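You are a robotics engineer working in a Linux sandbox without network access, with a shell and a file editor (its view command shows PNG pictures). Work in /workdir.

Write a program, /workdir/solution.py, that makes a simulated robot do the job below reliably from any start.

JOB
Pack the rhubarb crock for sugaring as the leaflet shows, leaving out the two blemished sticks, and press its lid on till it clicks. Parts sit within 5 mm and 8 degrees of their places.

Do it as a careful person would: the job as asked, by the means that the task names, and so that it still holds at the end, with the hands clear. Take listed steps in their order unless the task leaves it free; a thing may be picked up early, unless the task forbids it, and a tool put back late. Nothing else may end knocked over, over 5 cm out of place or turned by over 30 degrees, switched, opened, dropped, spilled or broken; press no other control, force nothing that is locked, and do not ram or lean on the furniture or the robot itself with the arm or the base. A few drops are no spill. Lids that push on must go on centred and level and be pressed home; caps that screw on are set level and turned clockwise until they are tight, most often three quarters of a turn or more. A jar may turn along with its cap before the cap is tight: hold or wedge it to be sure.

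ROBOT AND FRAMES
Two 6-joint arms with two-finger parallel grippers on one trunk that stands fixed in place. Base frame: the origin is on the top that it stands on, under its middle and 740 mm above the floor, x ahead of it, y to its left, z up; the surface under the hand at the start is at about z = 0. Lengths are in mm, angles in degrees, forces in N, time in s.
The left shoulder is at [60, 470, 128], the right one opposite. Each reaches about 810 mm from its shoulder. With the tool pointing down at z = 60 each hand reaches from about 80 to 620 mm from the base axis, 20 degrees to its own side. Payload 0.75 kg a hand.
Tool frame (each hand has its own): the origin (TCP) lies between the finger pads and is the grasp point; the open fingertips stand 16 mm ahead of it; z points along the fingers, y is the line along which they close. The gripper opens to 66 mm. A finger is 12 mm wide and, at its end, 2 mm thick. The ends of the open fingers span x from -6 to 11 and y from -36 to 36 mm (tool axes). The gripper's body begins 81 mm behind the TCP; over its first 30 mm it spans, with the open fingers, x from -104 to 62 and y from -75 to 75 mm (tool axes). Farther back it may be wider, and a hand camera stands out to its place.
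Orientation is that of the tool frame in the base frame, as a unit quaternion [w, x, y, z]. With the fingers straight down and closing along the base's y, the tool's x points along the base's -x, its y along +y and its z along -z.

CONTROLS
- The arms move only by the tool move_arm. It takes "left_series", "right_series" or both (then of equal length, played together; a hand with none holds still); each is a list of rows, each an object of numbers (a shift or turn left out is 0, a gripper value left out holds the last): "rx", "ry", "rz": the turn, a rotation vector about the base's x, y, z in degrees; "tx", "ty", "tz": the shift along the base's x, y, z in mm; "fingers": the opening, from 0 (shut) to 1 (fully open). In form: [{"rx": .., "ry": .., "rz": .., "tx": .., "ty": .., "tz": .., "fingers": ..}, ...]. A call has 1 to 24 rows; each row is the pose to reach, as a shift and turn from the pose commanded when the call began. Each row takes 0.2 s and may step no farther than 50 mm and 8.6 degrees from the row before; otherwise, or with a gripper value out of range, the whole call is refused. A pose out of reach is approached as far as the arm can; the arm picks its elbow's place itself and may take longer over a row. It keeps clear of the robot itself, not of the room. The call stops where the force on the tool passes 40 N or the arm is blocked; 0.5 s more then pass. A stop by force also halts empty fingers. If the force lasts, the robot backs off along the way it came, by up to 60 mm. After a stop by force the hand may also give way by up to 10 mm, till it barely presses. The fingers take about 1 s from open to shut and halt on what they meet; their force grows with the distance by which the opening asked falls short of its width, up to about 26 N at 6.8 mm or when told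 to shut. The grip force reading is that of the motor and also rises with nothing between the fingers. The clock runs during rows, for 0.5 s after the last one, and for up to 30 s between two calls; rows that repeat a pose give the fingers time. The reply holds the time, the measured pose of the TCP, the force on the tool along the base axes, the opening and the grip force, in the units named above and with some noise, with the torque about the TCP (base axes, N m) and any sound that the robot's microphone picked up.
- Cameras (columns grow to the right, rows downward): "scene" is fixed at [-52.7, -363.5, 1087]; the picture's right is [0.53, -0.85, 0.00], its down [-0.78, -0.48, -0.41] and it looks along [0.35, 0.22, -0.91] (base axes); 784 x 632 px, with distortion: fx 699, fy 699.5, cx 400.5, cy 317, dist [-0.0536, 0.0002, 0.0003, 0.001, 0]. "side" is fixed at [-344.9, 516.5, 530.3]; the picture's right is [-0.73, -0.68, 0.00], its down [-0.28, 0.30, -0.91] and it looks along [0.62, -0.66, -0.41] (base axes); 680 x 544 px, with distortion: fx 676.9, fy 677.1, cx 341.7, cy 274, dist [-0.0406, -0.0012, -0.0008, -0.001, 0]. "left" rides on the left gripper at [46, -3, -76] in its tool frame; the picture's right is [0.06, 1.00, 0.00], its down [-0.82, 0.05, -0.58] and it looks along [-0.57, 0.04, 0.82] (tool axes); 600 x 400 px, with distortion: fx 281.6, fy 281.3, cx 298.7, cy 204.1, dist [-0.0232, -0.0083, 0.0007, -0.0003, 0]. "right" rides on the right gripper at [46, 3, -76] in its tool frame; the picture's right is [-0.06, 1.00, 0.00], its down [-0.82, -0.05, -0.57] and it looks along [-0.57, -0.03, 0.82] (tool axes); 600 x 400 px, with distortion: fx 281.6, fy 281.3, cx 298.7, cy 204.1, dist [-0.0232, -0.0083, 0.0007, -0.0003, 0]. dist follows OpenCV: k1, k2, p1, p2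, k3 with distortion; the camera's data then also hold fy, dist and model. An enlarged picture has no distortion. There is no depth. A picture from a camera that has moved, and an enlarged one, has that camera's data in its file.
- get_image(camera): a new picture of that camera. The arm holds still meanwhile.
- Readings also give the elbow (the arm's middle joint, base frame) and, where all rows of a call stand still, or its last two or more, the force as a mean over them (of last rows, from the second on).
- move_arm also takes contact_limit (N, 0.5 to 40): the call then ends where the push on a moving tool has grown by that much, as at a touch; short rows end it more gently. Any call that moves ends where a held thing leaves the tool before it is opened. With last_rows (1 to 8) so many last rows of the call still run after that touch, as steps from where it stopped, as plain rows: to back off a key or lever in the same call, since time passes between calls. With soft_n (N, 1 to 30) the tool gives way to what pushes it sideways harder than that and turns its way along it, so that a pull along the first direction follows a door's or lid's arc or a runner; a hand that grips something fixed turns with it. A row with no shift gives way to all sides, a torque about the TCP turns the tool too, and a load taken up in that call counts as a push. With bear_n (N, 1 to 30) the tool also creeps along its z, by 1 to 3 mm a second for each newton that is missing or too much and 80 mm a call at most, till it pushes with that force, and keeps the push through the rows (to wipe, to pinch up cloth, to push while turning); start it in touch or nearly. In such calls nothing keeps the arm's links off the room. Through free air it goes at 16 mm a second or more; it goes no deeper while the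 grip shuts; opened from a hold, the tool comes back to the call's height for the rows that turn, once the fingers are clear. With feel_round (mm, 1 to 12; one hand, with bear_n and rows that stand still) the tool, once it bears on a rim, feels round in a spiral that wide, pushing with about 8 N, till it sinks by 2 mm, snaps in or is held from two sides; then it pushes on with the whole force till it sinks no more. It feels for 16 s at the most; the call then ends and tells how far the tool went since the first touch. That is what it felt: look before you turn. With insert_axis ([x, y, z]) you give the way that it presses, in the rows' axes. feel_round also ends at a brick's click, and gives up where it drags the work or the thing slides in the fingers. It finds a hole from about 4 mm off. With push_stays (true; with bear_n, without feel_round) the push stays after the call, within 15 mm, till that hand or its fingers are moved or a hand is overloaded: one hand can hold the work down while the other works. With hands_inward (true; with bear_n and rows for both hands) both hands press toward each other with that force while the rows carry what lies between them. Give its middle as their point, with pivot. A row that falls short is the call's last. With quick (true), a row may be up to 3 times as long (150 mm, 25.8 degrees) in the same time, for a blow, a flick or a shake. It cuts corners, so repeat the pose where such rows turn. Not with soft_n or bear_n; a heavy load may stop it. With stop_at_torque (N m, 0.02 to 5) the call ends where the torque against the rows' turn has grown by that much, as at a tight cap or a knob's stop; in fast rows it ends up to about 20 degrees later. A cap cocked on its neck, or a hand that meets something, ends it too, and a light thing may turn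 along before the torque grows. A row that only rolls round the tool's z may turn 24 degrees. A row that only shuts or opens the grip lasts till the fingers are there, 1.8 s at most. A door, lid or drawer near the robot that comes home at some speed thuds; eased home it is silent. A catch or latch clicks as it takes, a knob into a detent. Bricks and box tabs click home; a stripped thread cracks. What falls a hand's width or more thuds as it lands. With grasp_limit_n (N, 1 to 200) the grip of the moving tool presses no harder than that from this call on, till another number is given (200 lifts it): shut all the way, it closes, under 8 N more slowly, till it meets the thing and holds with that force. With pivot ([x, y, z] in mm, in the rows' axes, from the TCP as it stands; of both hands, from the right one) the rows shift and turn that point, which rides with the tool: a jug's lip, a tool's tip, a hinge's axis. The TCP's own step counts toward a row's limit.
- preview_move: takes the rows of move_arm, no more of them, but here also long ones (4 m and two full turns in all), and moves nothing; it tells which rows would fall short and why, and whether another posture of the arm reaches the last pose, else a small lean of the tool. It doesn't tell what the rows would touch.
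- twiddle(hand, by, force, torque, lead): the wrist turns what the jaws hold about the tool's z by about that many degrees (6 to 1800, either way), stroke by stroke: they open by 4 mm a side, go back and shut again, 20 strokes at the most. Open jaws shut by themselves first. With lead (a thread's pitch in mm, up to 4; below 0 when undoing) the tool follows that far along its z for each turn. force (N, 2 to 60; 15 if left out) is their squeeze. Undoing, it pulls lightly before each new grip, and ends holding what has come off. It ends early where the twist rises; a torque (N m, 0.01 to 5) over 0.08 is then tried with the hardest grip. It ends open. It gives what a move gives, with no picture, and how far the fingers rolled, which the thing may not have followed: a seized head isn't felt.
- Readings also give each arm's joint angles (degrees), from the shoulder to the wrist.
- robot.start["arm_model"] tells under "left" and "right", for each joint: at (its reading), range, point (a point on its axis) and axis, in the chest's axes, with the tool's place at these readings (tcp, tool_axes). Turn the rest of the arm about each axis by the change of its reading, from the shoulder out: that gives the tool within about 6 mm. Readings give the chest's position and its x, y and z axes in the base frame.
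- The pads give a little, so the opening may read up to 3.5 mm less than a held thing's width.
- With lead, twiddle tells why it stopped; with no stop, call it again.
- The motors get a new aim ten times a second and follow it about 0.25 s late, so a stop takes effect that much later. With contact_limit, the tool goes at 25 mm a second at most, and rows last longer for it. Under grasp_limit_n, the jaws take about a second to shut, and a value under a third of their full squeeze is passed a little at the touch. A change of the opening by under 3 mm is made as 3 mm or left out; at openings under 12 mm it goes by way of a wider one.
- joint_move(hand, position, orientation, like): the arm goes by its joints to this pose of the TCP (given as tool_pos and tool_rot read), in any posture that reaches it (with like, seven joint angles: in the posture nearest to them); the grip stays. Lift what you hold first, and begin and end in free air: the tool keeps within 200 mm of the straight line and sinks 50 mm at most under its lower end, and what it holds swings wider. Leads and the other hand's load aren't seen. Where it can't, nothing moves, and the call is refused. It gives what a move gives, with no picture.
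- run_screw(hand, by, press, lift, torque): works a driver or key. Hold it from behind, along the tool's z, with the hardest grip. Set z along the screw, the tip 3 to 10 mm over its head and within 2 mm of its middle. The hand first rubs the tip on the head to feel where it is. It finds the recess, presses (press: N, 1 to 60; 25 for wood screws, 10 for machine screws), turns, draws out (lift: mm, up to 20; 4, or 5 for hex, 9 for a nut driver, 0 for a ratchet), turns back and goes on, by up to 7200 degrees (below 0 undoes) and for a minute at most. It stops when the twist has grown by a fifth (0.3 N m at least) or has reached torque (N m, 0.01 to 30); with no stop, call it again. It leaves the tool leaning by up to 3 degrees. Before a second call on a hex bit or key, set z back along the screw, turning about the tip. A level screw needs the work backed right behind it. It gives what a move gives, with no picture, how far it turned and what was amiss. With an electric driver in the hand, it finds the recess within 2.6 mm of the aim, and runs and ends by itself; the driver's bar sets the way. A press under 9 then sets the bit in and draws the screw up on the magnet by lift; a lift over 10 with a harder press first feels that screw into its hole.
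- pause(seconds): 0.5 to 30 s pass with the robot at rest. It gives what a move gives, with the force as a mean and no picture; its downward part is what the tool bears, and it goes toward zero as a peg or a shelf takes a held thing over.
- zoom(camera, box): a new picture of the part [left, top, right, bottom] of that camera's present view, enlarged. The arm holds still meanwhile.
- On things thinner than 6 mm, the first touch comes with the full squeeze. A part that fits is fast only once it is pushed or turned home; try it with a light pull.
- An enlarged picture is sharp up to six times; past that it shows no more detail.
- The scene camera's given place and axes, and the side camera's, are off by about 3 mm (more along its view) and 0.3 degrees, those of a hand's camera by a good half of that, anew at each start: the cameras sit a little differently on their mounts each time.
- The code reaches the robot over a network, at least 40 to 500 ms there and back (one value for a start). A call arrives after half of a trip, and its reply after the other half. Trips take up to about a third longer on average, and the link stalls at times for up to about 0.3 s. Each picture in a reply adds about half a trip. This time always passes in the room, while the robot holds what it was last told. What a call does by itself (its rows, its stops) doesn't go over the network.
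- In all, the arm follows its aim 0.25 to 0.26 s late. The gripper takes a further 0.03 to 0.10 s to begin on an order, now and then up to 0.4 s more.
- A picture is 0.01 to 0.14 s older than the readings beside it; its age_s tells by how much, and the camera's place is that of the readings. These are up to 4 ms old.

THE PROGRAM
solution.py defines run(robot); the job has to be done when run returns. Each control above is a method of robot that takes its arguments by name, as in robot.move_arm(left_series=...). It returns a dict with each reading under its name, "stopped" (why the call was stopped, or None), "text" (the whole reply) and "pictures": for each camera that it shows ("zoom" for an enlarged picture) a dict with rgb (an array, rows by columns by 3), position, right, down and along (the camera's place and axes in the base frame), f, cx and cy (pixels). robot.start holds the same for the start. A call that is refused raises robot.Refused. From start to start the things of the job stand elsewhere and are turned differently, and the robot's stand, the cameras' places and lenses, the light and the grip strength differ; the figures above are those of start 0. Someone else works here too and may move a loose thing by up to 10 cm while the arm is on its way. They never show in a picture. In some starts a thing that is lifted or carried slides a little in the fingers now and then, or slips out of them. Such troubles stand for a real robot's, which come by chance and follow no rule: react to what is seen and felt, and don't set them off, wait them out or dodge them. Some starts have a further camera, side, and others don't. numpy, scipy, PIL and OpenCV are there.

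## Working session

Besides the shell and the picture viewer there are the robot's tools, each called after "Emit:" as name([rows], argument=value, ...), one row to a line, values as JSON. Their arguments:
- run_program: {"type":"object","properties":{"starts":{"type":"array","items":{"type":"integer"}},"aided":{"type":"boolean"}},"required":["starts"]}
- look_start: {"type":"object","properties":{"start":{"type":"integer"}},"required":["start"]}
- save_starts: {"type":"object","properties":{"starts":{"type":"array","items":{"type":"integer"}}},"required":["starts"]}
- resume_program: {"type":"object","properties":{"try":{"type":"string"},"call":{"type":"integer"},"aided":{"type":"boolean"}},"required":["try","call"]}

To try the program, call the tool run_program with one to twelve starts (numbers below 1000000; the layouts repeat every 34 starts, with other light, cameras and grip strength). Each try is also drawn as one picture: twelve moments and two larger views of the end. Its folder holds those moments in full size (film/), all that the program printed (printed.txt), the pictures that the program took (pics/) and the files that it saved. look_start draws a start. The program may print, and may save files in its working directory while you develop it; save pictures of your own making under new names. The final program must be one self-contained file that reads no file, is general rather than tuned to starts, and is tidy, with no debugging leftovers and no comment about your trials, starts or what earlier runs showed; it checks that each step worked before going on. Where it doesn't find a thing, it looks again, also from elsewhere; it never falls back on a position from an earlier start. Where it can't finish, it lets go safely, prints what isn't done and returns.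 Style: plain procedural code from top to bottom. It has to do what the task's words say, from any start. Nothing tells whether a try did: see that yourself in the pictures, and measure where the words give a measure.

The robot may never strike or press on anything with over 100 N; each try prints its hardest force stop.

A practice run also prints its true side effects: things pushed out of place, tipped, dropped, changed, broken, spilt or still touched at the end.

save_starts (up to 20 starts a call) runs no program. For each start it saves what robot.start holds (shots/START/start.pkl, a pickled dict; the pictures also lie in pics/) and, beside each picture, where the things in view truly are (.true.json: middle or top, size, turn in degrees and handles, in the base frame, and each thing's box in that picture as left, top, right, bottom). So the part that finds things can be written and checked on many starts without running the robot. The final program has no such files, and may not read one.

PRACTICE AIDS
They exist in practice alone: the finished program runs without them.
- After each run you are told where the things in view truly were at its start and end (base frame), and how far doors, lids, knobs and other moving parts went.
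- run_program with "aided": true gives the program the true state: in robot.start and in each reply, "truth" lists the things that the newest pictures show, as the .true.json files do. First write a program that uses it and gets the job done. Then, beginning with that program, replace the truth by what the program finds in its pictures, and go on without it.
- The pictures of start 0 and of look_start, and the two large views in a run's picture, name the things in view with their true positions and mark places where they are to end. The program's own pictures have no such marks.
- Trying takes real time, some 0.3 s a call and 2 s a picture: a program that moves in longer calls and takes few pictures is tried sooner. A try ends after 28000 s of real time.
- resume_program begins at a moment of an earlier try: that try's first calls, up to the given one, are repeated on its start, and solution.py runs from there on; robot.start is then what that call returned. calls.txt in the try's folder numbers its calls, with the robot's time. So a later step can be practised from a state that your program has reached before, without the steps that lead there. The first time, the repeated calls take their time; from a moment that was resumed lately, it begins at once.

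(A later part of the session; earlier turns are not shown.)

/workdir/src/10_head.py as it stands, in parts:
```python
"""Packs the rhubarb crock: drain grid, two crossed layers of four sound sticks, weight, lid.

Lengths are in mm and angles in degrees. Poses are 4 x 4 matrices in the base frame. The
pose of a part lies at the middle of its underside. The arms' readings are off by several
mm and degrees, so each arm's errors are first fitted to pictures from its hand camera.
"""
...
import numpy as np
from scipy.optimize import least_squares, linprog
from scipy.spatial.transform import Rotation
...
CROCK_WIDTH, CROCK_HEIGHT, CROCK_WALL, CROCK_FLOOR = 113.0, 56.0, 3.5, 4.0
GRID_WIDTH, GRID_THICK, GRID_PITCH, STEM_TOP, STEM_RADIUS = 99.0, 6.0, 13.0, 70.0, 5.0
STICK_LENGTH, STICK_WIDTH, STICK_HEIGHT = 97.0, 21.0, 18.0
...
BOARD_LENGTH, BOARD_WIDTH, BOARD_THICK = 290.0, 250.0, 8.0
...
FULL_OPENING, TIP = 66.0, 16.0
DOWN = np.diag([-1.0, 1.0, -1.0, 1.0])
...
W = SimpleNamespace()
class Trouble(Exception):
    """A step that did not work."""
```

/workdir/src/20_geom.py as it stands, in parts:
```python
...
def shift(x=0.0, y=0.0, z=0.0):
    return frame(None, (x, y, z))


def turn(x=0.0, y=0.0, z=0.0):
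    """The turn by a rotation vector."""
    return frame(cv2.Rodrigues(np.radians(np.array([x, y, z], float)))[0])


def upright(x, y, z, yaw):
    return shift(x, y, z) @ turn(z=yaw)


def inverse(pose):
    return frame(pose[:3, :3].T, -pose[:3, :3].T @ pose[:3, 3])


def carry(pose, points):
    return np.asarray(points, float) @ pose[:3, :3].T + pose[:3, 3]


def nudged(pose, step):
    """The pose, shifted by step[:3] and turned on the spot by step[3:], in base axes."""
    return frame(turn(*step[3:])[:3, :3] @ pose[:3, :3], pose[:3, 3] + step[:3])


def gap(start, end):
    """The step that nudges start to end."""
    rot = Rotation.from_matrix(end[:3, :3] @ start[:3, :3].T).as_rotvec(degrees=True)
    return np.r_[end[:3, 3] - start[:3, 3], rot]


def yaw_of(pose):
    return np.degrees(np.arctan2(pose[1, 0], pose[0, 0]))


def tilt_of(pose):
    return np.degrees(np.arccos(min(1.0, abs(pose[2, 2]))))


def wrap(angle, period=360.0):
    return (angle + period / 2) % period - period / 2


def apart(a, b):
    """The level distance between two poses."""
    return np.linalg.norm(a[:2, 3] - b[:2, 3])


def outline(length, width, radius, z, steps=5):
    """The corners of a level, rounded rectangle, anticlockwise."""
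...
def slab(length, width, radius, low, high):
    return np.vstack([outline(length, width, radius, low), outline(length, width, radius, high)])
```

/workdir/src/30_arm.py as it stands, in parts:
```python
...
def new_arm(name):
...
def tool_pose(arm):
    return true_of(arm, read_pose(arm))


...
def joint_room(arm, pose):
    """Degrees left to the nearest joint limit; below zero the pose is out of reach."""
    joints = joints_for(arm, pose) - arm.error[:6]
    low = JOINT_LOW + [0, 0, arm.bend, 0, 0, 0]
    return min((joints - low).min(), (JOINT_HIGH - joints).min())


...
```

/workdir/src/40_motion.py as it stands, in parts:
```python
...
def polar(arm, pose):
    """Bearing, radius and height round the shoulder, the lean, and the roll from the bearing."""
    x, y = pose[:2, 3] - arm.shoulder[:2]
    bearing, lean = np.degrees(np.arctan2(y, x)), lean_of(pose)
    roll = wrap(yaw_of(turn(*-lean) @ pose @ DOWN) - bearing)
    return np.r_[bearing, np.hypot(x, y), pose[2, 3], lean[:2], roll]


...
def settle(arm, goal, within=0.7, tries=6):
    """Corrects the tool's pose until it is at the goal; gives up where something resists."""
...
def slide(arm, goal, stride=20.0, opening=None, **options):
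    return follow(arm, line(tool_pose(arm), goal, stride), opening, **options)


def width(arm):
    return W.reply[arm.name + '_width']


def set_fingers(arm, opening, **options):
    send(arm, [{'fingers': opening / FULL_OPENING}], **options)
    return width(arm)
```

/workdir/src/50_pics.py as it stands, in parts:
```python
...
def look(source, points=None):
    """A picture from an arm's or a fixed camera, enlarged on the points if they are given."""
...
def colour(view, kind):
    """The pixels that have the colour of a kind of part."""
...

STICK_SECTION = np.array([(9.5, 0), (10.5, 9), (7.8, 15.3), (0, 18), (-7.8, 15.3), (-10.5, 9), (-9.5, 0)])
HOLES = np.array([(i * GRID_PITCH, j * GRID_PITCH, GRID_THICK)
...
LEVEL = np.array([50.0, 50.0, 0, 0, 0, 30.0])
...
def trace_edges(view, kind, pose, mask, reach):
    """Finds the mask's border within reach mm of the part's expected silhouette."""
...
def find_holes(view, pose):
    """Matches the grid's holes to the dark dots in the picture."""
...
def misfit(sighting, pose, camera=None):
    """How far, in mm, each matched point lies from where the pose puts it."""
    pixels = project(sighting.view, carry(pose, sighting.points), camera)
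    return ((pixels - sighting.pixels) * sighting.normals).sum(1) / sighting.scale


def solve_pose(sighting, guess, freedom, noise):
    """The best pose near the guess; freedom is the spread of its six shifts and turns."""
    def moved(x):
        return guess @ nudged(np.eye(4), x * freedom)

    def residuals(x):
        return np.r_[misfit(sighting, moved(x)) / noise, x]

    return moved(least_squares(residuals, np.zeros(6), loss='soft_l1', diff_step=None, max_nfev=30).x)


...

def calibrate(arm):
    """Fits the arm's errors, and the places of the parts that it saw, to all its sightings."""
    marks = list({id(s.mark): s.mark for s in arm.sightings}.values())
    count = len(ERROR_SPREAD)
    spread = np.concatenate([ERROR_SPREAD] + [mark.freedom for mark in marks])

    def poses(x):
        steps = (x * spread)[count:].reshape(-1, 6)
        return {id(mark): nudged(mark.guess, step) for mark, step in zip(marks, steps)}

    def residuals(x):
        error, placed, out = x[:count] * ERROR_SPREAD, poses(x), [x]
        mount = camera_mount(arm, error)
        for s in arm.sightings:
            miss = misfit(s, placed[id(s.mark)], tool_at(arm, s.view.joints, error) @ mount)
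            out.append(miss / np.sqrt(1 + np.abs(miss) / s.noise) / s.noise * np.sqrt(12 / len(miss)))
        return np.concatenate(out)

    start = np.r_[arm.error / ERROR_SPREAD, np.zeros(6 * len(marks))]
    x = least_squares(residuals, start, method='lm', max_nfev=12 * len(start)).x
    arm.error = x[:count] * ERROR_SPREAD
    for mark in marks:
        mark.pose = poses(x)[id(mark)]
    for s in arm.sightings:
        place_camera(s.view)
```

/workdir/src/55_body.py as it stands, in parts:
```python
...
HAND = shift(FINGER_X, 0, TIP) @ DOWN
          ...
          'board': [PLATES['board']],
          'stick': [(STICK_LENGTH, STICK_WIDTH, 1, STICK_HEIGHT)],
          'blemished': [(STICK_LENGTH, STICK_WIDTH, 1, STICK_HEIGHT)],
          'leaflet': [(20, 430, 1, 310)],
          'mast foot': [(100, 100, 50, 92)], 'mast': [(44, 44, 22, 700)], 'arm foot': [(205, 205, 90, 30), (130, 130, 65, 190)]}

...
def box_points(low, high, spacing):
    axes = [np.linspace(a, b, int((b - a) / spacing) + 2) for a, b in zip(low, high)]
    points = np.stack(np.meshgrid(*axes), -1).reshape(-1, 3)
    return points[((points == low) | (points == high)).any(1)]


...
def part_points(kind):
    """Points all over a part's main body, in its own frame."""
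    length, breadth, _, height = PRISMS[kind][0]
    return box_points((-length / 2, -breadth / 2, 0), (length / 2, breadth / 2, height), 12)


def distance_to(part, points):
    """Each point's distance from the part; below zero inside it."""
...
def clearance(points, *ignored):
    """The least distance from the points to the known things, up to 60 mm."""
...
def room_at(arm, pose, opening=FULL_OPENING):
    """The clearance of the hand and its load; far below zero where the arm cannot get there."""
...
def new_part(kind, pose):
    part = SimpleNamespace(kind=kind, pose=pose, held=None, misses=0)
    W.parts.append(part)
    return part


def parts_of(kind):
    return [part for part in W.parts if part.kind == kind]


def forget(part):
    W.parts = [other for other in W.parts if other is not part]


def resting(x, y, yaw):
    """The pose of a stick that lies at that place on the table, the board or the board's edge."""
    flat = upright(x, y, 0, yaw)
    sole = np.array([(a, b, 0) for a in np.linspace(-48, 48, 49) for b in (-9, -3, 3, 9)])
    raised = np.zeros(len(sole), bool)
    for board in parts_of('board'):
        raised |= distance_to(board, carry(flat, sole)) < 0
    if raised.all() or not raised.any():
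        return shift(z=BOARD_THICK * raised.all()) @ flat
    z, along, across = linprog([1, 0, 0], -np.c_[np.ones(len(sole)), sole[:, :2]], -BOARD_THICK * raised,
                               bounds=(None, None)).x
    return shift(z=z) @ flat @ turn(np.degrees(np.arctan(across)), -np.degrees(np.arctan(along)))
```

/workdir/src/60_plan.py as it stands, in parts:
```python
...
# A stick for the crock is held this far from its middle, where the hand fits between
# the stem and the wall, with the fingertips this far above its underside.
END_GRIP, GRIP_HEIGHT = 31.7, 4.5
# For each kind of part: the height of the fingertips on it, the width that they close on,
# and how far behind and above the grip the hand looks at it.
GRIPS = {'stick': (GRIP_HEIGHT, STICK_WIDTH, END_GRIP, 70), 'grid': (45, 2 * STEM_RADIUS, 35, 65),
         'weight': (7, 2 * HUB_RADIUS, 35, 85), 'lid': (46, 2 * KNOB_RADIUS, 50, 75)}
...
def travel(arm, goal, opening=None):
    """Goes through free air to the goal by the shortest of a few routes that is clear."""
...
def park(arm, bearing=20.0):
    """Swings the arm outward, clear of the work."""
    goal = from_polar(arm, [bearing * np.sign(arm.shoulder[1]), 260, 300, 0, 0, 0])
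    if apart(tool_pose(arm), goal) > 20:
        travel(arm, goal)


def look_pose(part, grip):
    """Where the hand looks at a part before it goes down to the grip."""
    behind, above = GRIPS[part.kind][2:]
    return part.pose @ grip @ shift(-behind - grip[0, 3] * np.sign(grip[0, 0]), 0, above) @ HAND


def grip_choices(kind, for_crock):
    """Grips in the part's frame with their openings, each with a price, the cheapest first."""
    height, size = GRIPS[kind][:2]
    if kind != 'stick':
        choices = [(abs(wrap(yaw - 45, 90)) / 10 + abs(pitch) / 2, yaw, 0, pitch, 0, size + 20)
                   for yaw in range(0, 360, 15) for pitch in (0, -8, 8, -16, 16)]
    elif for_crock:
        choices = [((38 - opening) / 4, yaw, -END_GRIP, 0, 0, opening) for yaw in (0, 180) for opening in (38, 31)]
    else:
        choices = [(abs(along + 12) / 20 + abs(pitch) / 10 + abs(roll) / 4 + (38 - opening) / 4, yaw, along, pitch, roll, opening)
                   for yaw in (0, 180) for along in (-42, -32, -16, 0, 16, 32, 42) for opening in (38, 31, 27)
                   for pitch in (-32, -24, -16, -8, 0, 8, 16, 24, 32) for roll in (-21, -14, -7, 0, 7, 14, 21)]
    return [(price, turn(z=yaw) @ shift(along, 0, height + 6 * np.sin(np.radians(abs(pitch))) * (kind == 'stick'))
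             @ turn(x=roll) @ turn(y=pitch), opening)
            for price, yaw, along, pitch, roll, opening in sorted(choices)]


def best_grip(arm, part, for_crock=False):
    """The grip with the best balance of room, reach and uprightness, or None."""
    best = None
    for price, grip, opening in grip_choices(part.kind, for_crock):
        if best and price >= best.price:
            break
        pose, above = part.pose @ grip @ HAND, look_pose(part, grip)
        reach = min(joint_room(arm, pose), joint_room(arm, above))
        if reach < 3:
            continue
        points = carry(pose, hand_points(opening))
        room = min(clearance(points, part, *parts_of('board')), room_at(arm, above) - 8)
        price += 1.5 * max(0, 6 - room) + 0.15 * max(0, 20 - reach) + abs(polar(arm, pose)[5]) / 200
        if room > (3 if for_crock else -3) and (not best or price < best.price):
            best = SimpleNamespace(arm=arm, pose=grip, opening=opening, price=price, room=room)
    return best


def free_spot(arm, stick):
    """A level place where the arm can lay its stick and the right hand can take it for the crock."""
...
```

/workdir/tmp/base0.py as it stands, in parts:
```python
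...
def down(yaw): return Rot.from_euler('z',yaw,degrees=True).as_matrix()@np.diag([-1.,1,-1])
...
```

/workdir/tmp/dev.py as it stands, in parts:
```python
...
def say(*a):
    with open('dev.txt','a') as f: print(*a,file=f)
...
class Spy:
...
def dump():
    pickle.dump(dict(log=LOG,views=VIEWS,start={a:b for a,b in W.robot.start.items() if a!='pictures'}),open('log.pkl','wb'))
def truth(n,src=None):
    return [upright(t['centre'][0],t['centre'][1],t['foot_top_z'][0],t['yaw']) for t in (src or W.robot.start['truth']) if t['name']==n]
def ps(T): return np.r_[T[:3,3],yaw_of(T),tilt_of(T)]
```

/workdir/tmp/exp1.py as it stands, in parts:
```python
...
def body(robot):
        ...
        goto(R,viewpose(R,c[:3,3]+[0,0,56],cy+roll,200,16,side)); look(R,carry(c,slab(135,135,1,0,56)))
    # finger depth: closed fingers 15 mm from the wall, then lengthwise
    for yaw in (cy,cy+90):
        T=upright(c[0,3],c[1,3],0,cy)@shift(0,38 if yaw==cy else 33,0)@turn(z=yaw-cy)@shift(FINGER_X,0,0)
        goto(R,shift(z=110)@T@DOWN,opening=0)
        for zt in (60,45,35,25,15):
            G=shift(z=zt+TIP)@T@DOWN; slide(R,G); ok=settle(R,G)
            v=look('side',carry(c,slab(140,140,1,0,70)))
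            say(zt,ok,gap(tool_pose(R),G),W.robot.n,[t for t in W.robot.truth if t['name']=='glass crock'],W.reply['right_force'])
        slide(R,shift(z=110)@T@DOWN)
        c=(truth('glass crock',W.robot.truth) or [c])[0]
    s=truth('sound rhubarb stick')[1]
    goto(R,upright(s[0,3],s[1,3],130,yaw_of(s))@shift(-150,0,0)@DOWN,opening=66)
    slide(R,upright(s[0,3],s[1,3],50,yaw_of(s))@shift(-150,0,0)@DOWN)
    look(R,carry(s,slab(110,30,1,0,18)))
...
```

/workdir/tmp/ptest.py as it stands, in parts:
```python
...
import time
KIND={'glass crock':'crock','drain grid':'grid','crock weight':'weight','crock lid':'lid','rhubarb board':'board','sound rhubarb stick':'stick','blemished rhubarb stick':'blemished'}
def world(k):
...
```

```bash
cd /workdir && python3 - <<'EOF'
import re
def sub(f,a,b,n=1):
    s=open(f).read(); assert a in s,(f,a); open(f,'w').write(s.replace(a,b) if n==0 else s.replace(a,b,n))
sub('src/10_head.py',"""pose of a part lies at the middle of its underside. The arms' readings are off by several
mm and degrees, so each arm's errors are first fitted to pictures from its hand camera.""","""pose of a part lies at the middle of its underside, that of a stick at its very middle.
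The arms' readings are off by several mm and degrees, so each arm's errors are first fitted
to pictures from its hand camera.""")
sub('src/10_head.py',"least_squares, linprog","least_squares")
sub('src/50_pics.py',"STICK_SECTION = np.array([(9.5, 0), (10.5, 9), (7.8, 15.3), (0, 18), (-7.8, 15.3), (-10.5, 9), (-9.5, 0)])",
"STICK_SECTION = np.array([(9.5, -9), (10.5, 0), (7.8, 6.3), (0, 9), (-7.8, 6.3), (-10.5, 0), (-9.5, -9)])")
s=open('src/50_pics.py').read()
a=s.index('def solve_pose'); b=s.index('def calibrate')
s=s[:a]+'''def solve_pose(sightings, guess, freedom, noise):
    """The best pose near the guess; freedom is the spread of its six shifts and turns."""
    def moved(x):
        return guess @ nudged(np.eye(4), x * freedom)

    def residuals(x):
        return np.concatenate([misfit(s, moved(x)) / noise for s in sightings] + [x])

    return moved(least_squares(residuals, np.zeros(6), loss='soft_l1', max_nfev=30).x)


def fit_part(views, kind, guess, freedom=LEVEL, reach=8.0):
    """Refines a part's pose from its outline. The answer holds the pose, the share of the
    outline that agrees with it, and the matched points."""
    masks = [cv2.GaussianBlur(colour(view, kind), (0, 0), 0.7) for view in views]
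    pose = guess
    for gate in (reach, reach, reach / 2, 2.0):
        sightings = [trace_edges(view, kind, pose, mask, gate) for view, mask in zip(views, masks)]
        if min(len(s.points) for s in sightings) < 12:
            return SimpleNamespace(pose=guess, share=0.0, sightings=[])
        pose = solve_pose(sightings, guess, freedom, max(gate / 8, 0.4))
    if kind == 'grid':
        for _ in range(2):
            holes = [find_holes(view, pose) for view in views]
            if min(len(s.points) for s in holes) >= 24:
                sightings, pose = holes, solve_pose(holes, guess, freedom, 0.2)
    agree = sum((1 / (1 + (misfit(s, pose) / np.maximum(0.8, 1.2 / s.scale)) ** 2)).sum() for s in sightings)
    return SimpleNamespace(pose=pose, share=agree / sum(s.expected for s in sightings), sightings=sightings)


def fit_stick(views, guess, freedom, reach):
    """The same for a stick, which may lie on any side. Its roll is told apart from its pose."""
    fits = [fit_part(views, 'stick', guess @ turn(x=roll), freedom, reach) for roll in (0, 180, 60, -60, 120, -120)]
    fit = max(fits, key=lambda fit: fit.share)
    up = fit.pose[:3, :3].T @ guess[:3, 2]
    fit.roll = np.degrees(np.arctan2(up[1], up[2]))
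    fit.pose = fit.pose @ turn(x=-fit.roll)
    return fit


'''+s[b:]
open('src/50_pics.py','w').write(s)
sub('src/55_body.py',"(STICK_LENGTH, STICK_WIDTH, 1, STICK_HEIGHT)","(STICK_LENGTH, STICK_WIDTH, 1, STICK_HEIGHT / 2)",0)
sub('src/55_body.py',"""    return box_points((-length / 2, -breadth / 2, 0), (length / 2, breadth / 2, height), 12)""",
"""    return box_points((-length / 2, -breadth / 2, -height * (kind == 'stick')), (length / 2, breadth / 2, height), 12)""")
s=open('src/55_body.py').read()
a=s.index('def resting')
s=s[:a]+'''def resting(x, y, yaw):
    """The pose of a stick that lies at that place on the table, the board or the board's edge."""
    flat, along = upright(x, y, 0, yaw), np.linspace(-0.5, 0.5, 49) * STICK_LENGTH
    floor = np.zeros(len(along))
    for board in parts_of('board'):
        floor[distance_to(board, carry(flat, np.outer(along, (1, 0, 0)))) < 0] = BOARD_THICK
    slopes = np.linspace(-0.16, 0.16, 65)
    heights = (floor - slopes[:, None] * along).max(1)
    best = (heights + 0.1 * np.abs(slopes)).argmin()
    return shift(z=heights[best] + STICK_HEIGHT / 2) @ flat @ turn(y=-np.degrees(slopes[best]))


'''
s=s.replace("held=None, misses=0","held=None, roll=0.0, misses=0")
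open('src/55_body.py','w').write(s)
sub('src/60_plan.py',"""with the fingertips this far above its underside.
END_GRIP, GRIP_HEIGHT = 31.7, 4.5""","""with the fingertips this far below its axis.
END_GRIP, GRIP_DEPTH = 31.7, 4.5""")
sub('src/60_plan.py',"'stick': (GRIP_HEIGHT,","'stick': (-GRIP_DEPTH,")
sub('src/60_plan.py',"height + 6 * np.sin(np.radians(abs(pitch))) * (kind == 'stick'))","height + (abs(pitch) + abs(roll)) / 12 * (kind == 'stick'))")
sub('src/60_plan.py',"""        room = min(clearance(points, part, *parts_of('board')), room_at(arm, above) - 8)
""","""        room = min([clearance(points, part, *parts_of('board')), room_at(arm, above) - 8, points[:, 2].min() + 3]
                   + [distance_to(board, points).min() + 2.5 for board in parts_of('board')])
""")
sub('src/60_plan.py',"room > (3 if for_crock else -3)","room > (3 if for_crock else -2)")
EOF
cat > src/80_steps.py <<'EOF'
# ---------------------------------------------------------------- taking and laying down

def make_way(arm):
    """Parks the other arm."""
    park(W.left if arm is W.right else W.right)


def look_at(arm, part, margin=14):
    """An enlarged picture of a part."""
    corners = part_points(part.kind)
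    pose = tool_pose(arm) @ part.held if part is arm.load else part.pose
    return look(arm, carry(pose, corners + margin * np.sign(corners) * (1, 1, 0.3)))


def refit(part, views, reach):
    """Updates the pose of a part that lies on the bench; False if it is not seen there."""
    if part.kind == 'stick':
        fit = fit_stick(views, part.pose, np.array([30, 30, 2, 25, 3, 20]), reach)
        part.roll = fit.roll
    else:
        fit = fit_part(views, part.kind, shift(z=-part.pose[2, 3]) @ part.pose, LEVEL + (0, 0, 1, 0, 0, 0), reach)
    note('refit', part.kind, fit.share, gap(part.pose, fit.pose), part.roll)
    if fit.share > 0.45:
        part.pose = fit.pose
    return fit.share > 0.45


def check_load(arm):
    """Measures how the part lies in the hand; False if it is not there."""
    part, tool = arm.load, tool_pose(arm)
    if abs(width(arm) - GRIPS[part.kind][1]) > 7:
        return False
    views = [look_at(arm, part)]
    if part.kind == 'stick':
        fit = fit_stick(views, tool @ part.held, np.array([8, 1, 3, 25, 6, 2]), 8)
        part.roll = fit.roll
    else:
        fit = fit_part(views, part.kind, tool @ part.held, np.array([4, 4, 3, 3, 3, 6]), 8)
    note('load', part.kind, fit.share, gap(inverse(HAND.T * 0 + np.eye(4)) @ HAND @ part.held, HAND @ inverse(tool) @ fit.pose), part.roll, width(arm))
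    if fit.share > 0.4:
        part.held = inverse(tool) @ fit.pose
    return fit.share > 0.4


def close_on(arm, part):
    """Shuts the fingers on a part; False if they hold nothing of its width."""
    set_fingers(arm, 0)
    if abs(width(arm) - GRIPS[part.kind][1]) > 7:
        return False
    held = HAND @ inverse(tool_pose(arm)) @ part.pose
    if part.kind == 'stick':
        held = turn(z=-wrap(yaw_of(held), 180)) @ held
    held[1, 3] = 0
    arm.load, part.held = part, inverse(HAND) @ held
    return True


def let_go(arm, opening):
    """Opens the fingers, and notes where the load stays."""
    if arm.load:
        arm.load.pose, arm.load = tool_pose(arm) @ arm.load.held, None
    set_fingers(arm, opening)


def rise(arm, height=70, opening=None):
    """Draws the hand back the way that it points, and up."""
    pose = tool_pose(arm)
    return slide(arm, shift(*(height * (np.array([0, 0, 0.5]) - pose[:3, 2] / 2))) @ pose, 15, opening)


def take(part, grip):
    """Looks at a part, grips it and lifts it. False if it has to be found and planned anew."""
    arm, planned = grip.arm, part.pose
    make_way(arm)
    travel(arm, look_pose(part, grip.pose), FULL_OPENING)
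    views = [look_at(arm, part, 30)]
    if not refit(part, views, 20):
        return lost(part)
    if apart(part.pose, planned) > 6 + grip.room / 2:
        return False
    above = part.pose @ grip.pose @ shift(z=30) @ HAND
    slide(arm, above, opening=max(grip.opening, 38))
    settle(arm, above, 1.5, 2)
    if not refit(part, views + [look_at(arm, part)], 5):
        rise(arm)
        return lost(part)
    goal = part.pose @ grip.pose @ HAND
    settle(arm, goal @ shift(z=-22), 1.0, 2)
    stopped = slide(arm, goal, 8, grip.opening)
    settle(arm, goal, 1.0, 3)
    note('grip', stopped, gap(tool_pose(arm), goal))
    if stopped or not close_on(arm, part):
        set_fingers(arm, grip.opening)
        rise(arm)
        return lost(part)
    rise(arm, 85)
    return check_load(arm) or dropped(arm)


def lost(part):
    """Looks for a part that is not where it was."""
    note('lost', part.kind)
    part.misses += 1
    survey()
    return False


def dropped(arm):
    """Deals with a load that is no longer seen in the hand."""
    part = arm.load
    if width(arm) > 5:
        put_down(arm, part.pose)
    let_go(arm, FULL_OPENING)
    return lost(part)


def put_down(arm, pose):
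    """Lays the load on the bench and draws back."""
    part, goal = arm.load, pose @ inverse(arm.load.held)
    travel(arm, shift(z=50) @ goal)
    slide(arm, shift(z=6) @ goal, 12)
    settle(arm, shift(z=1) @ goal, 1.0, 3)
    let_go(arm, width(arm) + 14)
    part.pose = pose
    rise(arm)


# ---------------------------------------------------------------- the job

def crock_frame(layer):
    """The crock's frame, turned so that a layer's sticks lie along its x axis."""
    return W.crock.pose @ turn(z=90 * layer)


def face_crock():
    """Of the crock's four like poses, chooses the one that suits the right arm best."""
    def price(pose):
        hands = [pose @ turn(z=yaw) @ shift(-END_GRIP, side, z) @ HAND
                 for yaw in (0, 90) for side in (-20, 20) for z in (60, 130)]
        return max(abs(polar(W.right, hand)[5]) - 5 * min(room_at(W.right, hand, 30), 10) for hand in hands)

    W.crock.pose = min((W.crock.pose @ turn(z=yaw) for yaw in (0, 90, 180, 270)), key=price)


def fetch(part):
    """Takes a part with the right hand."""
    for _ in range(6):
        grip = best_grip(W.right, part)
        if not grip:
            raise Trouble(f'the {part.kind} is out of reach')
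        if take(part, grip):
            return
    raise Trouble(f'the {part.kind} could not be picked up')


def over_crock(z):
    """The right hand's pose that holds its load level and centred at that height in the crock."""
    arm = W.right
    poses = [shift(z=z) @ crock_frame(k) @ inverse(arm.load.held) for k in range(4)]
    return min(poses, key=lambda pose: abs(wrap(yaw_of(pose @ DOWN) - yaw_of(W.crock.pose) - 45))
               - 5 * min(joint_room(arm, shift(z=70) @ pose), 15))


def seat_grid():
    arm = W.right
    fetch(W.grid)
    travel(arm, over_crock(CROCK_HEIGHT + 30))
    slide(arm, over_crock(CROCK_HEIGHT + 8))
    settle(arm, over_crock(CROCK_HEIGHT + 8))
    slide(arm, over_crock(CROCK_FLOOR + 8), 8)
    settle(arm, over_crock(CROCK_FLOOR + 5), 0.5)
    slide(arm, over_crock(CROCK_FLOOR))
    note('grid at', gap(tool_pose(arm), over_crock(CROCK_FLOOR)))
    let_go(arm, 30)
    rise(arm, 80)
    forget(W.grid)


def stick_in_hand():
    """Gets a sound stick into the right hand, held by its end with its flat side down."""
    for _ in range(12):
        sticks = sorted(parts_of('stick'), key=lambda stick: (stick.misses, apart(stick.pose, W.crock.pose)))
        stick, grip = next(((stick, grip) for stick in sticks for grip in [best_grip(W.right, stick, True)] if grip),
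                           (None, None))
        if not grip:
            stick = sticks[0]
            grip = min(filter(None, (best_grip(arm, stick) for arm in (W.right, W.left))), key=lambda grip: grip.price)
        if not take(stick, grip):
            continue
        held = HAND @ stick.held
        note('held', ps(held), stick.roll)
        if grip.arm is W.right and abs(held[0, 3] - END_GRIP) < 3 and tilt_of(held) < 4:
            return stick
        put_down(grip.arm, free_spot(grip.arm, stick))
    raise Trouble('no stick could be picked up')


def lay_stick(layer, side, tips):
    """Lets a stick into the crock, that far to the side and with the fingertips at that height."""
    arm = W.right
    stick = stick_in_hand()
    along = (HAND @ stick.held)[0, 3]

    def hand(z):
        return crock_frame(layer) @ shift(-along, side, z) @ HAND

    travel(arm, hand(110))
    measure_crock(arm)
    slide(arm, hand(82))
    settle(arm, hand(82), 1.0)
    slide(arm, hand(tips + 12), 10)
    settle(arm, hand(tips + 12), 0.7, 3)
    ok = settle(arm, hand(tips), 0.7, 4)
    note('release', ok, gap(tool_pose(arm), hand(tips)), width(arm))
    peek('before release')
    let_go(arm, STICK_WIDTH + 5)
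    slide(arm, hand(95), 12)
    peek('released')
    forget(stick)


def spread_sticks(layer):
    """Pushes a layer's first two sticks out to the walls, with a finger on each side of the stem."""
    arm, floor = W.right, CROCK_FLOOR + GRID_THICK + layer * STICK_HEIGHT

    def hand(side, z):
        return crock_frame(1 - layer) @ shift(side, 0, z) @ HAND

    travel(arm, hand(0, 100), 36)
    settle(arm, hand(0, 85), 1.0)
    slide(arm, hand(0, floor + 8), 10)
    settle(arm, hand(0, floor + 8), 1.0, 3)
    for side in (1, -1):
        slide(arm, hand(side * 21, floor + 8), 4)
        settle(arm, hand(side * 23.5, floor + 8), 0.7, 4)
        note('pushed', gap(tool_pose(arm), hand(side * 23.5, floor + 8)))
        peek('pushed')
    slide(arm, hand(0, floor + 14), 10)
    slide(arm, hand(0, 100))


def pack_layer(layer):
    floor = CROCK_FLOOR + GRID_THICK + layer * STICK_HEIGHT
    for side in (-20.5, 20.5):
        lay_stick(layer, side, max(floor + 8, 25))
    spread_sticks(layer)
    top_view()
    for side in (-17.8, 17.8):
        lay_stick(layer, side, floor + 18.5)
    top_view()


def seat_weight():
    arm, top = W.right, CROCK_FLOOR + GRID_THICK + 2 * STICK_HEIGHT
    fetch(W.weight)
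    travel(arm, over_crock(105))
    slide(arm, over_crock(80))
    settle(arm, over_crock(80), 0.5)
    peek('weight above')
    slide(arm, over_crock(top - 2), 4)
    note('weight at', gap(tool_pose(arm), over_crock(top)))
    let_go(arm, 45)
    rise(arm, 80)
    forget(W.weight)
    top_view()


def close_lid():
    arm = W.right
    fetch(W.lid)
    travel(arm, over_crock(105))
    slide(arm, over_crock(62), 10)
    settle(arm, over_crock(62), 0.5)
    peek('lid above')
    for z in (52, 46, 40, 34, 28, 22):
        stopped = slide(arm, over_crock(z), 3)
        note('lid', z, stopped, gap(tool_pose(arm), over_crock(50)), W.reply['right_force'], [l for l in W.reply['text'].split('\n') if 'ound' in l or 'lick' in l])
        peek('lid')
        if stopped or 'click' in W.reply['text']:
            break
    let_go(arm, 50)
    rise(arm, 80)


EOF
cat > tmp/aid.py <<'EOF'
KIND={'glass crock':'crock','drain grid':'grid','crock weight':'weight','crock lid':'lid','rhubarb board':'board','sound rhubarb stick':'stick','blemished rhubarb stick':'blemished'}
def note(*a): say(W.robot.n,*[round(float(x),2) if isinstance(x,float) else x for x in a])
def tpose(t):
    if 'stick' in t['name']: return resting(*t['centre'][:2],t['yaw'])
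    return upright(t['centre'][0],t['centre'][1],t['foot_top_z'][0],t['yaw'])
def peek(what):
    look('side' if 'side' in W.robot.start['pictures'] else 'scene',carry(W.crock.pose,slab(150,150,1,0,90)))
    report(what)
def report(what):
    c=[t for t in W.robot.truth if t['name']=='glass crock']
    if not c: return say('  no crock in truth')
    C=tpose(c[0]); C=C@turn(z=yaw_of(W.crock.pose)-wrap(yaw_of(W.crock.pose)-yaw_of(C),90)-yaw_of(C))
    out=[]
    for t in W.robot.truth:
        p=carry(inverse(C),t['centre'])
        if np.hypot(*p[:2])<60 and t is not c[0]: out.append('%s(%.0f %.0f %.0f y%.0f t%d)'%(KIND.get(t['name'],'?')[:2],*p,wrap(t['yaw']-yaw_of(C),90),t['tilt']))
    say(W.robot.n,'TRUE',what,'crock',gap(W.crock.pose,C)[[0,1,5]],' '.join(out))
def survey():
    park(W.left,75); park(W.right,75)
    look('scene')
    old=[p for p in W.parts if p.kind in('stick','blemished')]
    for p in old: forget(p)
    for t in sorted(W.robot.truth,key=lambda t:'board' not in t['name']):
        k=KIND.get(t['name'])
        if k in('stick','blemished'):
            if apart(tpose(t),W.crock.pose)>60: new_part(k,tpose(t))
        elif k:
            if not hasattr(W,k): setattr(W,k,new_part(k,tpose(t)))
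            elif k!='crock': getattr(W,k).pose=tpose(t)
        elif 'leaflet' in t['name'] and not parts_of('leaflet'):
            new_part('leaflet',upright(*t['centre'][:2],0,t['yaw']+90)@shift(-96.5)@turn(y=30)@shift(10))
        if not hasattr(W,'crock'): W.crock=new_part('crock',tpose([t for t in W.robot.truth if t['name']=='glass crock'][0]))
def measure_crock(arm):
    look(arm,carry(W.crock.pose,slab(140,140,1,20,56)))
    for t in W.robot.truth:
        if t['name']=='glass crock':
            C=tpose(t); W.crock.pose=C@turn(z=yaw_of(W.crock.pose)-wrap(yaw_of(W.crock.pose)-yaw_of(C),90)-yaw_of(C))
def viewpose(P,yaw,z,ahead=14,side=0):
    return upright(P[0],P[1],z,yaw)@shift(46-(z+76-P[2])*np.tan(np.radians(ahead)),side,0)@DOWN
def top_view():
    travel(W.right,viewpose(W.crock.pose[:3,3]+[0,0,56],yaw_of(W.crock.pose),170,20),66); measure_crock(W.right); report('top')
def tune(arm,part,views):
    mark=SimpleNamespace(guess=part.pose,pose=part.pose,freedom=np.array([.5,.5,0,0,0,.4]))
    az=polar(arm,part.pose@DOWN)[0]
    make_way(arm)
    for roll,z in views:
        T=viewpose(part.pose[:3,3],az+roll,z,20)
        if room_at(arm,T)<15: say('skip view',roll); continue
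        travel(arm,T,66)
        v=look_at(arm,part,25)
        f=fit_part([v],part.kind,mark.pose,np.array([50,50,10,4,4,30.]),25)
        say('cal',arm.name,part.kind,gap(part.pose,f.pose),round(f.share,2))
        if f.share<.4: continue
        s=f.sightings[0]; s.mark=mark; s.noise=.15 if part.kind=='grid' else .5; arm.sightings.append(s); calibrate(arm)
    say(arm.error)
def body(robot):
    W.robot=Spy(robot); W.reply=robot.start; W.parts=[]
    W.right=new_arm('right'); W.left=new_arm('left')
    new_part('mast foot',np.eye(4)); new_part('mast',shift(z=90)@turn(y=-15))
    for y in (470,-470): new_part('arm foot',shift(60,y))
    survey(); face_crock()
    tune(W.left,W.board,((0,260),(70,240),(-70,280),(20,180)))
    tune(W.right,W.grid,((0,170),(110,150),(-110,190),(-50,130)))
    tune(W.right,W.board,((0,260),(-60,240)))
    top_view()
    seat_grid(); top_view()
    pack_layer(0); pack_layer(1); seat_weight(); close_lid(); park(W.right)
def run(robot):
    try: body(robot)
    except Exception:
        import traceback; say(traceback.format_exc()); print('exception')
    finally: dump()
EOF
./mk.sh tmp/dev.py tmp/aid.py && cd tmp && python3 ptest.py | grep -v '^[0-9]* [Dlr ]*[0-9.]*s$'
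```

```text
0 [rest 26.0/17.0 0/0] l [rest 18.0/9.0 0/0] D [rest 18.0/9.0 0/0] D [rest 18.0/9.0 0/0] D [rest 22.8/14.0 6/6] l [rest 26.0/17.0 0/0] D [rest 18.0/13.0 0/9] l [rest 18.0/9.0 0/0] l 2.0s
1 [rest 18.0/13.0 0/28] l(7 room4 tilt14 o38 at[163.0, -34.0]) [rest 18.0/9.0 0/0] l [rest 26.0/17.0 0/0] l [rest 26.0/17.0 0/0] D [rest 18.0/9.0 0/0] l [rest 18.0/13.0 0/31] l [rest 22.1/13.0 5/5] l [rest 18.0/9.0 0/0] r 5.5s
2 [rest 18.0/14.0 0/9] l [rest 26.0/17.0 0/0] D [rest 22.2/13.0 5/5] D [rest 18.0/9.0 0/0] l [rest 24.8/16.0 8/10] l [rest 26.0/17.0 0/0] l [rest 26.0/17.0 0/0] l [rest 18.0/9.0 0/0] D 2.3s
3 [rest 23.0/14.0 6/6] l [rest 18.0/9.0 0/0] D [rest 26.0/17.0 0/0] D [rest 18.0/9.0 0/0] l [rest 26.0/17.0 0/0] l [rest 26.0/17.0 0/0] l [rest 18.0/9.0 0/0] l [rest 26.0/17.0 0/0] l 2.6s
4 [rest 18.0/13.0 0/30] l [rest 25.0/17.0 8/10] l [rest 26.0/17.0 0/0] D [rest 26.0/17.0 0/0] l [rest 18.0/9.0 0/0] D [rest 18.0/9.0 0/0] l [rest 26.0/17.0 0/0] l [rest 18.0/15.0 0/19] r(8 room4 tilt14 o38 at[373.0, -54.0]) 6.8s
5 [rest 18.0/9.0 0/0] l [rest 22.5/14.0 5/6] D [rest 26.0/17.0 0/0] l [rest 18.0/9.0 0/0] D [rest 24.0/15.0 7/7] l [rest 18.0/9.0 0/0] D [rest 22.5/15.0 5/14] l [rest 26.0/17.0 0/0] D 1.2s
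6 [rest 24.0/15.0 7/8] l [rest 22.3/14.0 5/5] l [rest 18.0/9.0 0/0] D [rest 26.0/17.0 0/0] l [rest 18.0/9.0 0/0] l [rest 18.0/9.0 0/0] l [rest 26.0/17.0 0/0] l [rest 22.7/14.0 5/6] D 2.2s
7 [rest 18.0/9.0 0/0] D [rest 18.0/9.0 0/0] D [rest 26.0/17.0 0/0] l [rest 18.0/9.0 0/0] D [rest 26.0/17.0 0/0] l [rest 18.0/9.0 0/0] l [rest 24.8/16.0 8/9] l [rest 26.0/17.0 0/0] D 1.9s
8 [rest 18.0/9.0 0/0] l [rest 26.0/17.0 0/0] D [rest 18.0/9.0 0/0] D [rest 26.0/17.0 0/0] l [rest 26.0/17.0 0/0] l [rest 18.0/9.0 0/0] l [rest 18.0/9.0 0/0] D [rest 18.0/9.0 0/0] r(4 room7 tilt24 o38 at[492.0, 13.0]) 2.7s
9 [rest 25.0/17.0 8/9] l [rest 18.0/9.0 0/0] l [rest 22.1/14.0 5/12] D [rest 18.0/9.0 0/0] D [rest 18.0/9.0 0/0] l [rest 26.0/17.0 0/0] l [rest 26.0/17.0 0/0] l [rest 26.0/17.0 0/0] D 2.3s
10 [rest 18.0/9.0 0/0] l [rest 18.0/9.0 0/0] D [rest 26.0/17.0 0/0] D [rest 26.0/17.0 0/0] D [rest 26.0/17.0 0/0] l [rest 26.0/17.0 0/0] D [rest 23.6/15.0 7/7] l [rest 18.0/9.0 0/0] D 1.1s
11 [rest 18.0/9.0 0/0] l [rest 18.0/9.0 0/0] D [rest 18.0/9.0 0/0] D [rest 18.0/9.0 0/0] D [rest 26.0/17.0 0/0] l [rest 18.0/9.0 0/170] l(9 room5 tilt11 o38 at[395.0, 20.0]) [rest 18.0/9.0 0/0] l [rest 18.0/9.0 0/0] D 6.3s
12 [rest 26.0/17.0 0/0] l [rest 18.0/9.0 0/0] l [rest 23.8/15.0 7/7] D [rest 18.0/9.0 0/0] D [rest 26.0/17.0 0/0] l [rest 18.0/9.0 0/0] l(4 room7 tilt16 o38 at[493.0, 23.0]) [rest 18.0/12.0 0/25] l(6 room6 tilt8 o27 at[415.0, 163.0]) [rest 22.1/14.0 5/7] D 4.0s
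13 [rest 25.6/17.0 9/9] l [rest 18.0/9.0 0/0] D [rest 18.0/9.0 0/166] l [rest 26.0/17.0 0/0] D [rest 18.0/9.0 0/0] D [rest 18.0/9.0 0/0] l [rest 18.0/13.0 0/8] l [rest 26.0/17.0 0/0] D 1.7s
14 [rest 26.0/17.0 0/0] l [rest 18.0/9.0 0/0] D [rest 22.9/14.0 6/6] l [rest 18.0/9.0 0/0] D [rest 18.0/9.0 0/0] l [rest 26.0/17.0 0/0] l [rest 26.0/17.0 0/0] l [rest 26.0/17.0 0/0] l 2.6s
15 [rest 18.0/9.0 0/0] D [rest 26.0/17.0 0/0] l [rest 18.0/14.0 0/7] l [rest 18.0/9.0 0/0] D [rest 26.0/17.0 0/0] l [rest 24.6/16.0 8/15] D [rest 25.3/17.0 9/9] l [rest 26.0/17.0 0/0] l 3.0s
16 [rest 26.0/17.0 0/0] l [rest 26.0/17.0 0/0] D [rest 18.0/9.0 0/0] D [rest 18.0/9.0 0/0] D [rest 24.2/16.0 7/13] l [rest 26.0/17.0 0/0] D [rest 18.0/14.0 0/14] l(3 room7 tilt0 o31 at[419.0, 229.0]) [rest 18.0/9.0 0/0] D 1.3s
17 [rest 25.0/16.0 8/9] l [rest 24.3/16.0 7/8] D [rest 26.0/17.0 0/0] D [rest 18.0/9.0 0/166] D [rest 18.0/9.0 0/0] D [rest 26.0/17.0 0/0] l [rest 18.0/9.0 0/165] l [rest 18.0/14.0 0/12] r(6 room5 tilt16 o27 at[347.0, -58.0]) 4.1s
18 [rest 18.0/9.0 0/0] l [rest 18.0/9.0 0/0] D [rest 26.0/17.0 0/0] l [rest 26.0/17.0 0/0] D [rest 26.0/17.0 0/0] l [rest 22.6/14.0 5/6] l [rest 26.0/17.0 0/0] D [rest 22.6/14.0 5/6] r 1.8s
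19 [rest 23.0/14.0 6/6] l [rest 26.0/17.0 0/0] l [rest 18.0/9.0 0/0] D [rest 18.0/9.0 0/0] r(8 room5 tilt25 o38 at[73.0, -9.0]) [rest 18.0/9.0 0/0] l [rest 18.0/9.0 0/0] D [rest 18.0/9.0 0/0] l [rest 26.0/17.0 0/0] D 5.9s
20 [rest 18.0/9.0 0/0] D [rest 18.0/9.0 0/0] D [rest 26.0/17.0 0/0] D [rest 18.0/9.0 0/0] l [rest 22.7/15.0 5/12] l [rest 24.2/16.0 7/11] l [rest 24.2/16.0 7/8] l [rest 22.7/14.0 5/6] D 1.5s
21 [rest 18.0/9.0 0/0] l [rest 18.0/9.0 0/0] D [rest 18.0/9.0 0/0] D [rest 18.0/9.0 0/0] D [rest 18.0/13.0 0/9] l [rest 18.0/9.0 0/0] l [rest 18.0/9.0 0/0] D [rest 18.0/9.0 0/0] D 1.4s
22 [rest 26.0/17.0 0/0] l [rest 26.0/17.0 0/0] D [rest 18.0/9.0 0/0] D [rest 18.0/9.0 0/0] D [rest 18.0/9.0 0/0] l [rest 26.0/17.0 0/0] l [rest 26.0/17.0 0/0] D [rest 26.0/17.0 0/0] D 0.9s
23 [rest 26.0/17.0 0/0] l [rest 22.2/13.0 5/5] D [rest 25.3/17.0 9/9] D [rest 18.0/9.0 0/0] D [rest 18.0/9.0 0/0] l [rest 18.0/9.0 0/166] l [rest 26.0/17.0 0/0] l [rest 18.0/9.0 0/0] D 1.6s
24 [rest 22.2/14.0 5/9] l [rest 26.0/17.0 0/0] l [rest 18.0/9.0 0/0] l [rest 18.0/9.0 0/0] l [rest 26.0/17.0 0/0] l [rest 26.0/17.0 0/0] l [rest 18.0/9.0 0/0] l(4 room6 tilt0 o31 at[315.0, 32.0]) [rest 18.0/9.0 0/0] l 4.5s
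25 [rest 18.0/9.0 0/0] l [rest 18.0/9.0 0/0] D [rest 18.0/9.0 0/0] l [rest 18.0/9.0 0/0] D [rest 18.0/9.0 0/0] l [rest 26.0/17.0 0/0] l [rest 26.0/17.0 0/0] l [rest 18.0/9.0 0/0] D 1.9s
26 [rest 18.0/9.0 0/0] l [rest 26.0/17.0 0/0] D [rest 18.0/9.0 0/0] D [rest 26.0/17.0 0/0] D [rest 18.0/9.0 0/0] l [rest 18.0/9.0 0/0] D [rest 26.0/17.0 0/0] l [rest 26.0/17.0 0/0] D 0.9s
27 l D D [rest 18.0/15.0 0/6] D l [rest 18.0/9.0 0/0] l [rest 18.0/9.0 0/0] l(5 room7 tilt32 o38 at[572.0, 49.0]) [rest 18.0/9.0 0/0] D 2.0s
28 [rest 22.8/14.0 6/6] l [rest 18.0/9.0 0/0] D [rest 26.0/17.0 0/0] D [rest 26.0/17.0 0/0] D [rest 18.0/11.0 0/134] r(4 room6 tilt24 o38 at[261.0, -123.0]) [rest 22.6/14.0 5/6] D [rest 18.0/9.0 0/0] D [rest 26.0/17.0 0/0] l 2.9s
29 [rest 18.0/9.0 0/0] D [rest 26.0/17.0 0/0] l [rest 26.0/17.0 0/0] l [rest 26.0/17.0 0/0] D [rest 26.0/17.0 0/0] l [rest 18.0/9.0 0/0] l [rest 18.0/9.0 0/0] l(3 room7 tilt24 o38 at[502.0, 19.0]) [rest 18.0/9.0 0/0] D 2.1s
30 [rest 18.0/9.0 0/0] l [rest 18.0/9.0 0/166] l [rest 18.0/9.0 0/0] D [rest 26.0/17.0 0/0] D [rest 26.0/17.0 0/0] r [rest 26.0/17.0 0/0] l [rest 18.0/9.0 0/0] D [rest 18.0/9.0 0/0] D 1.1s
31 [rest 24.8/16.0 8/8] l [rest 18.0/9.0 0/0] D [rest 18.0/9.0 0/0] r(3 room5 tilt0 o38 at[295.0, -114.0]) [rest 18.0/9.0 0/0] l [rest 18.0/9.0 0/0] l [rest 18.0/14.0 0/13] D [rest 26.0/17.0 0/0] l [rest 18.0/9.0 0/0] D 2.2s
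32 [rest 18.0/9.0 0/0] l [rest 26.0/17.0 0/0] l [rest 18.0/9.0 0/0] D [rest 22.7/14.0 5/6] D [rest 26.0/17.0 0/0] l [rest 26.0/17.0 0/0] l [rest 18.0/9.0 0/166] l [rest 26.0/17.0 0/0] l 2.1s
33 [rest 23.3/15.0 6/8] l [rest 26.0/17.0 0/0] D [rest 26.0/17.0 0/0] D [rest 18.0/9.0 0/0] r(3 room7 tilt24 o38 at[499.0, -11.0]) [rest 26.0/17.0 0/0] l [rest 18.0/9.0 0/0] D [rest 18.0/14.0 0/7] D [rest 18.0/9.0 0/0] D 1.1s
```

Emit:
run_program(starts=[2], aided=true)

```text
start 2: the program ran to its end; ended at 17 s after 5 calls; force stops 0; side effects: none; picture: runs/008_start2/film.png
truly, at the start (base frame, mm): glass crock middle [278.0, -151.0, 28.0], turned -77.0 degrees; drain grid middle [150.0, -316.0, 35.0], turned 78.0 degrees; sound rhubarb stick middle [165.0, 254.0, 14.0], turned 162.0 degrees; sound rhubarb stick middle [266.0, -13.0, 17.0], turned -2.0 degrees; sound rhubarb stick middle [147.0, 76.0, 13.0], turned 171.0 degrees; sound rhubarb stick middle [504.0, 251.0, 9.0], turned -88.0 degrees; sound rhubarb stick middle [360.0, 261.0, 16.0], turned -36.0 degrees; sound rhubarb stick middle [366.0, 165.0, 17.0], turned 11.0 degrees; sound rhubarb stick middle [373.0, 112.0, 17.0], turned 7.0 degrees; sound rhubarb stick middle [433.0, -101.0, 9.0], turned 16.0 degrees; crock weight middle [350.0, -317.0, 11.0], turned -92.0 degrees; crock lid middle [372.0, -524.0, 29.0], turned -35.0 degrees; blemished rhubarb stick middle [381.0, 58.0, 17.0], turned 7.0 degrees; rhubarb board middle [311.0, 103.0, 4.0], turned -82.0 degrees; blemished rhubarb stick middle [241.0, 148.0, 17.0], turned 6.0 degrees; rhubarb crock leaflet middle [614.0, -101.0, 133.0], turned -93.0 degrees
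truly, at the end (base frame, mm): glass crock middle [278.0, -151.0, 28.0], turned -77.0 degrees; drain grid middle [150.0, -316.0, 35.0], turned 78.0 degrees; sound rhubarb stick middle [165.0, 254.0, 14.0], turned 162.0 degrees; sound rhubarb stick middle [266.0, -13.0, 17.0], turned -2.0 degrees; sound rhubarb stick middle [147.0, 76.0, 13.0], turned 171.0 degrees; sound rhubarb stick middle [504.0, 251.0, 9.0], turned -88.0 degrees; sound rhubarb stick middle [360.0, 261.0, 16.0], turned -36.0 degrees; sound rhubarb stick middle [366.0, 165.0, 17.0], turned 11.0 degrees; sound rhubarb stick middle [373.0, 112.0, 17.0], turned 7.0 degrees; sound rhubarb stick middle [433.0, -101.0, 9.0], turned 16.0 degrees; crock weight middle [350.0, -317.0, 11.0], turned -92.0 degrees; crock lid middle [372.0, -524.0, 29.0], turned -35.0 degrees; stirring paddle middle [105.0, -875.0, 73.0], turned -70.0 degrees; jam thermometer middle [265.0, -885.0, 41.0], turned -90.0 degrees; crank cap middle [245.0, -805.0, 9.0], turned -90.0 degrees; thermometer holder middle [265.0, -885.0, 33.0], turned -90.0 degrees
exception
```

```bash
cd /workdir && cat runs/008_start2/dev.txt; ls runs/008_start2/pics
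```

```text
Traceback (most recent call last):
  File "solution.py", line 1157, in run
    try: body(robot)
         ~~~~^^^^^^^
  File "solution.py", line 1150, in body
    tune(W.left,W.board,((0,260),(70,240),(-70,280),(20,180)))
                ^^^^^^^
AttributeError: 'types.SimpleNamespace' object has no attribute 'board'

000_left.json
000_left.png
000_right.json
000_right.png
000_scene.json
000_scene.png
000_side.json
000_side.png
007_scene.json
007_scene.png
```

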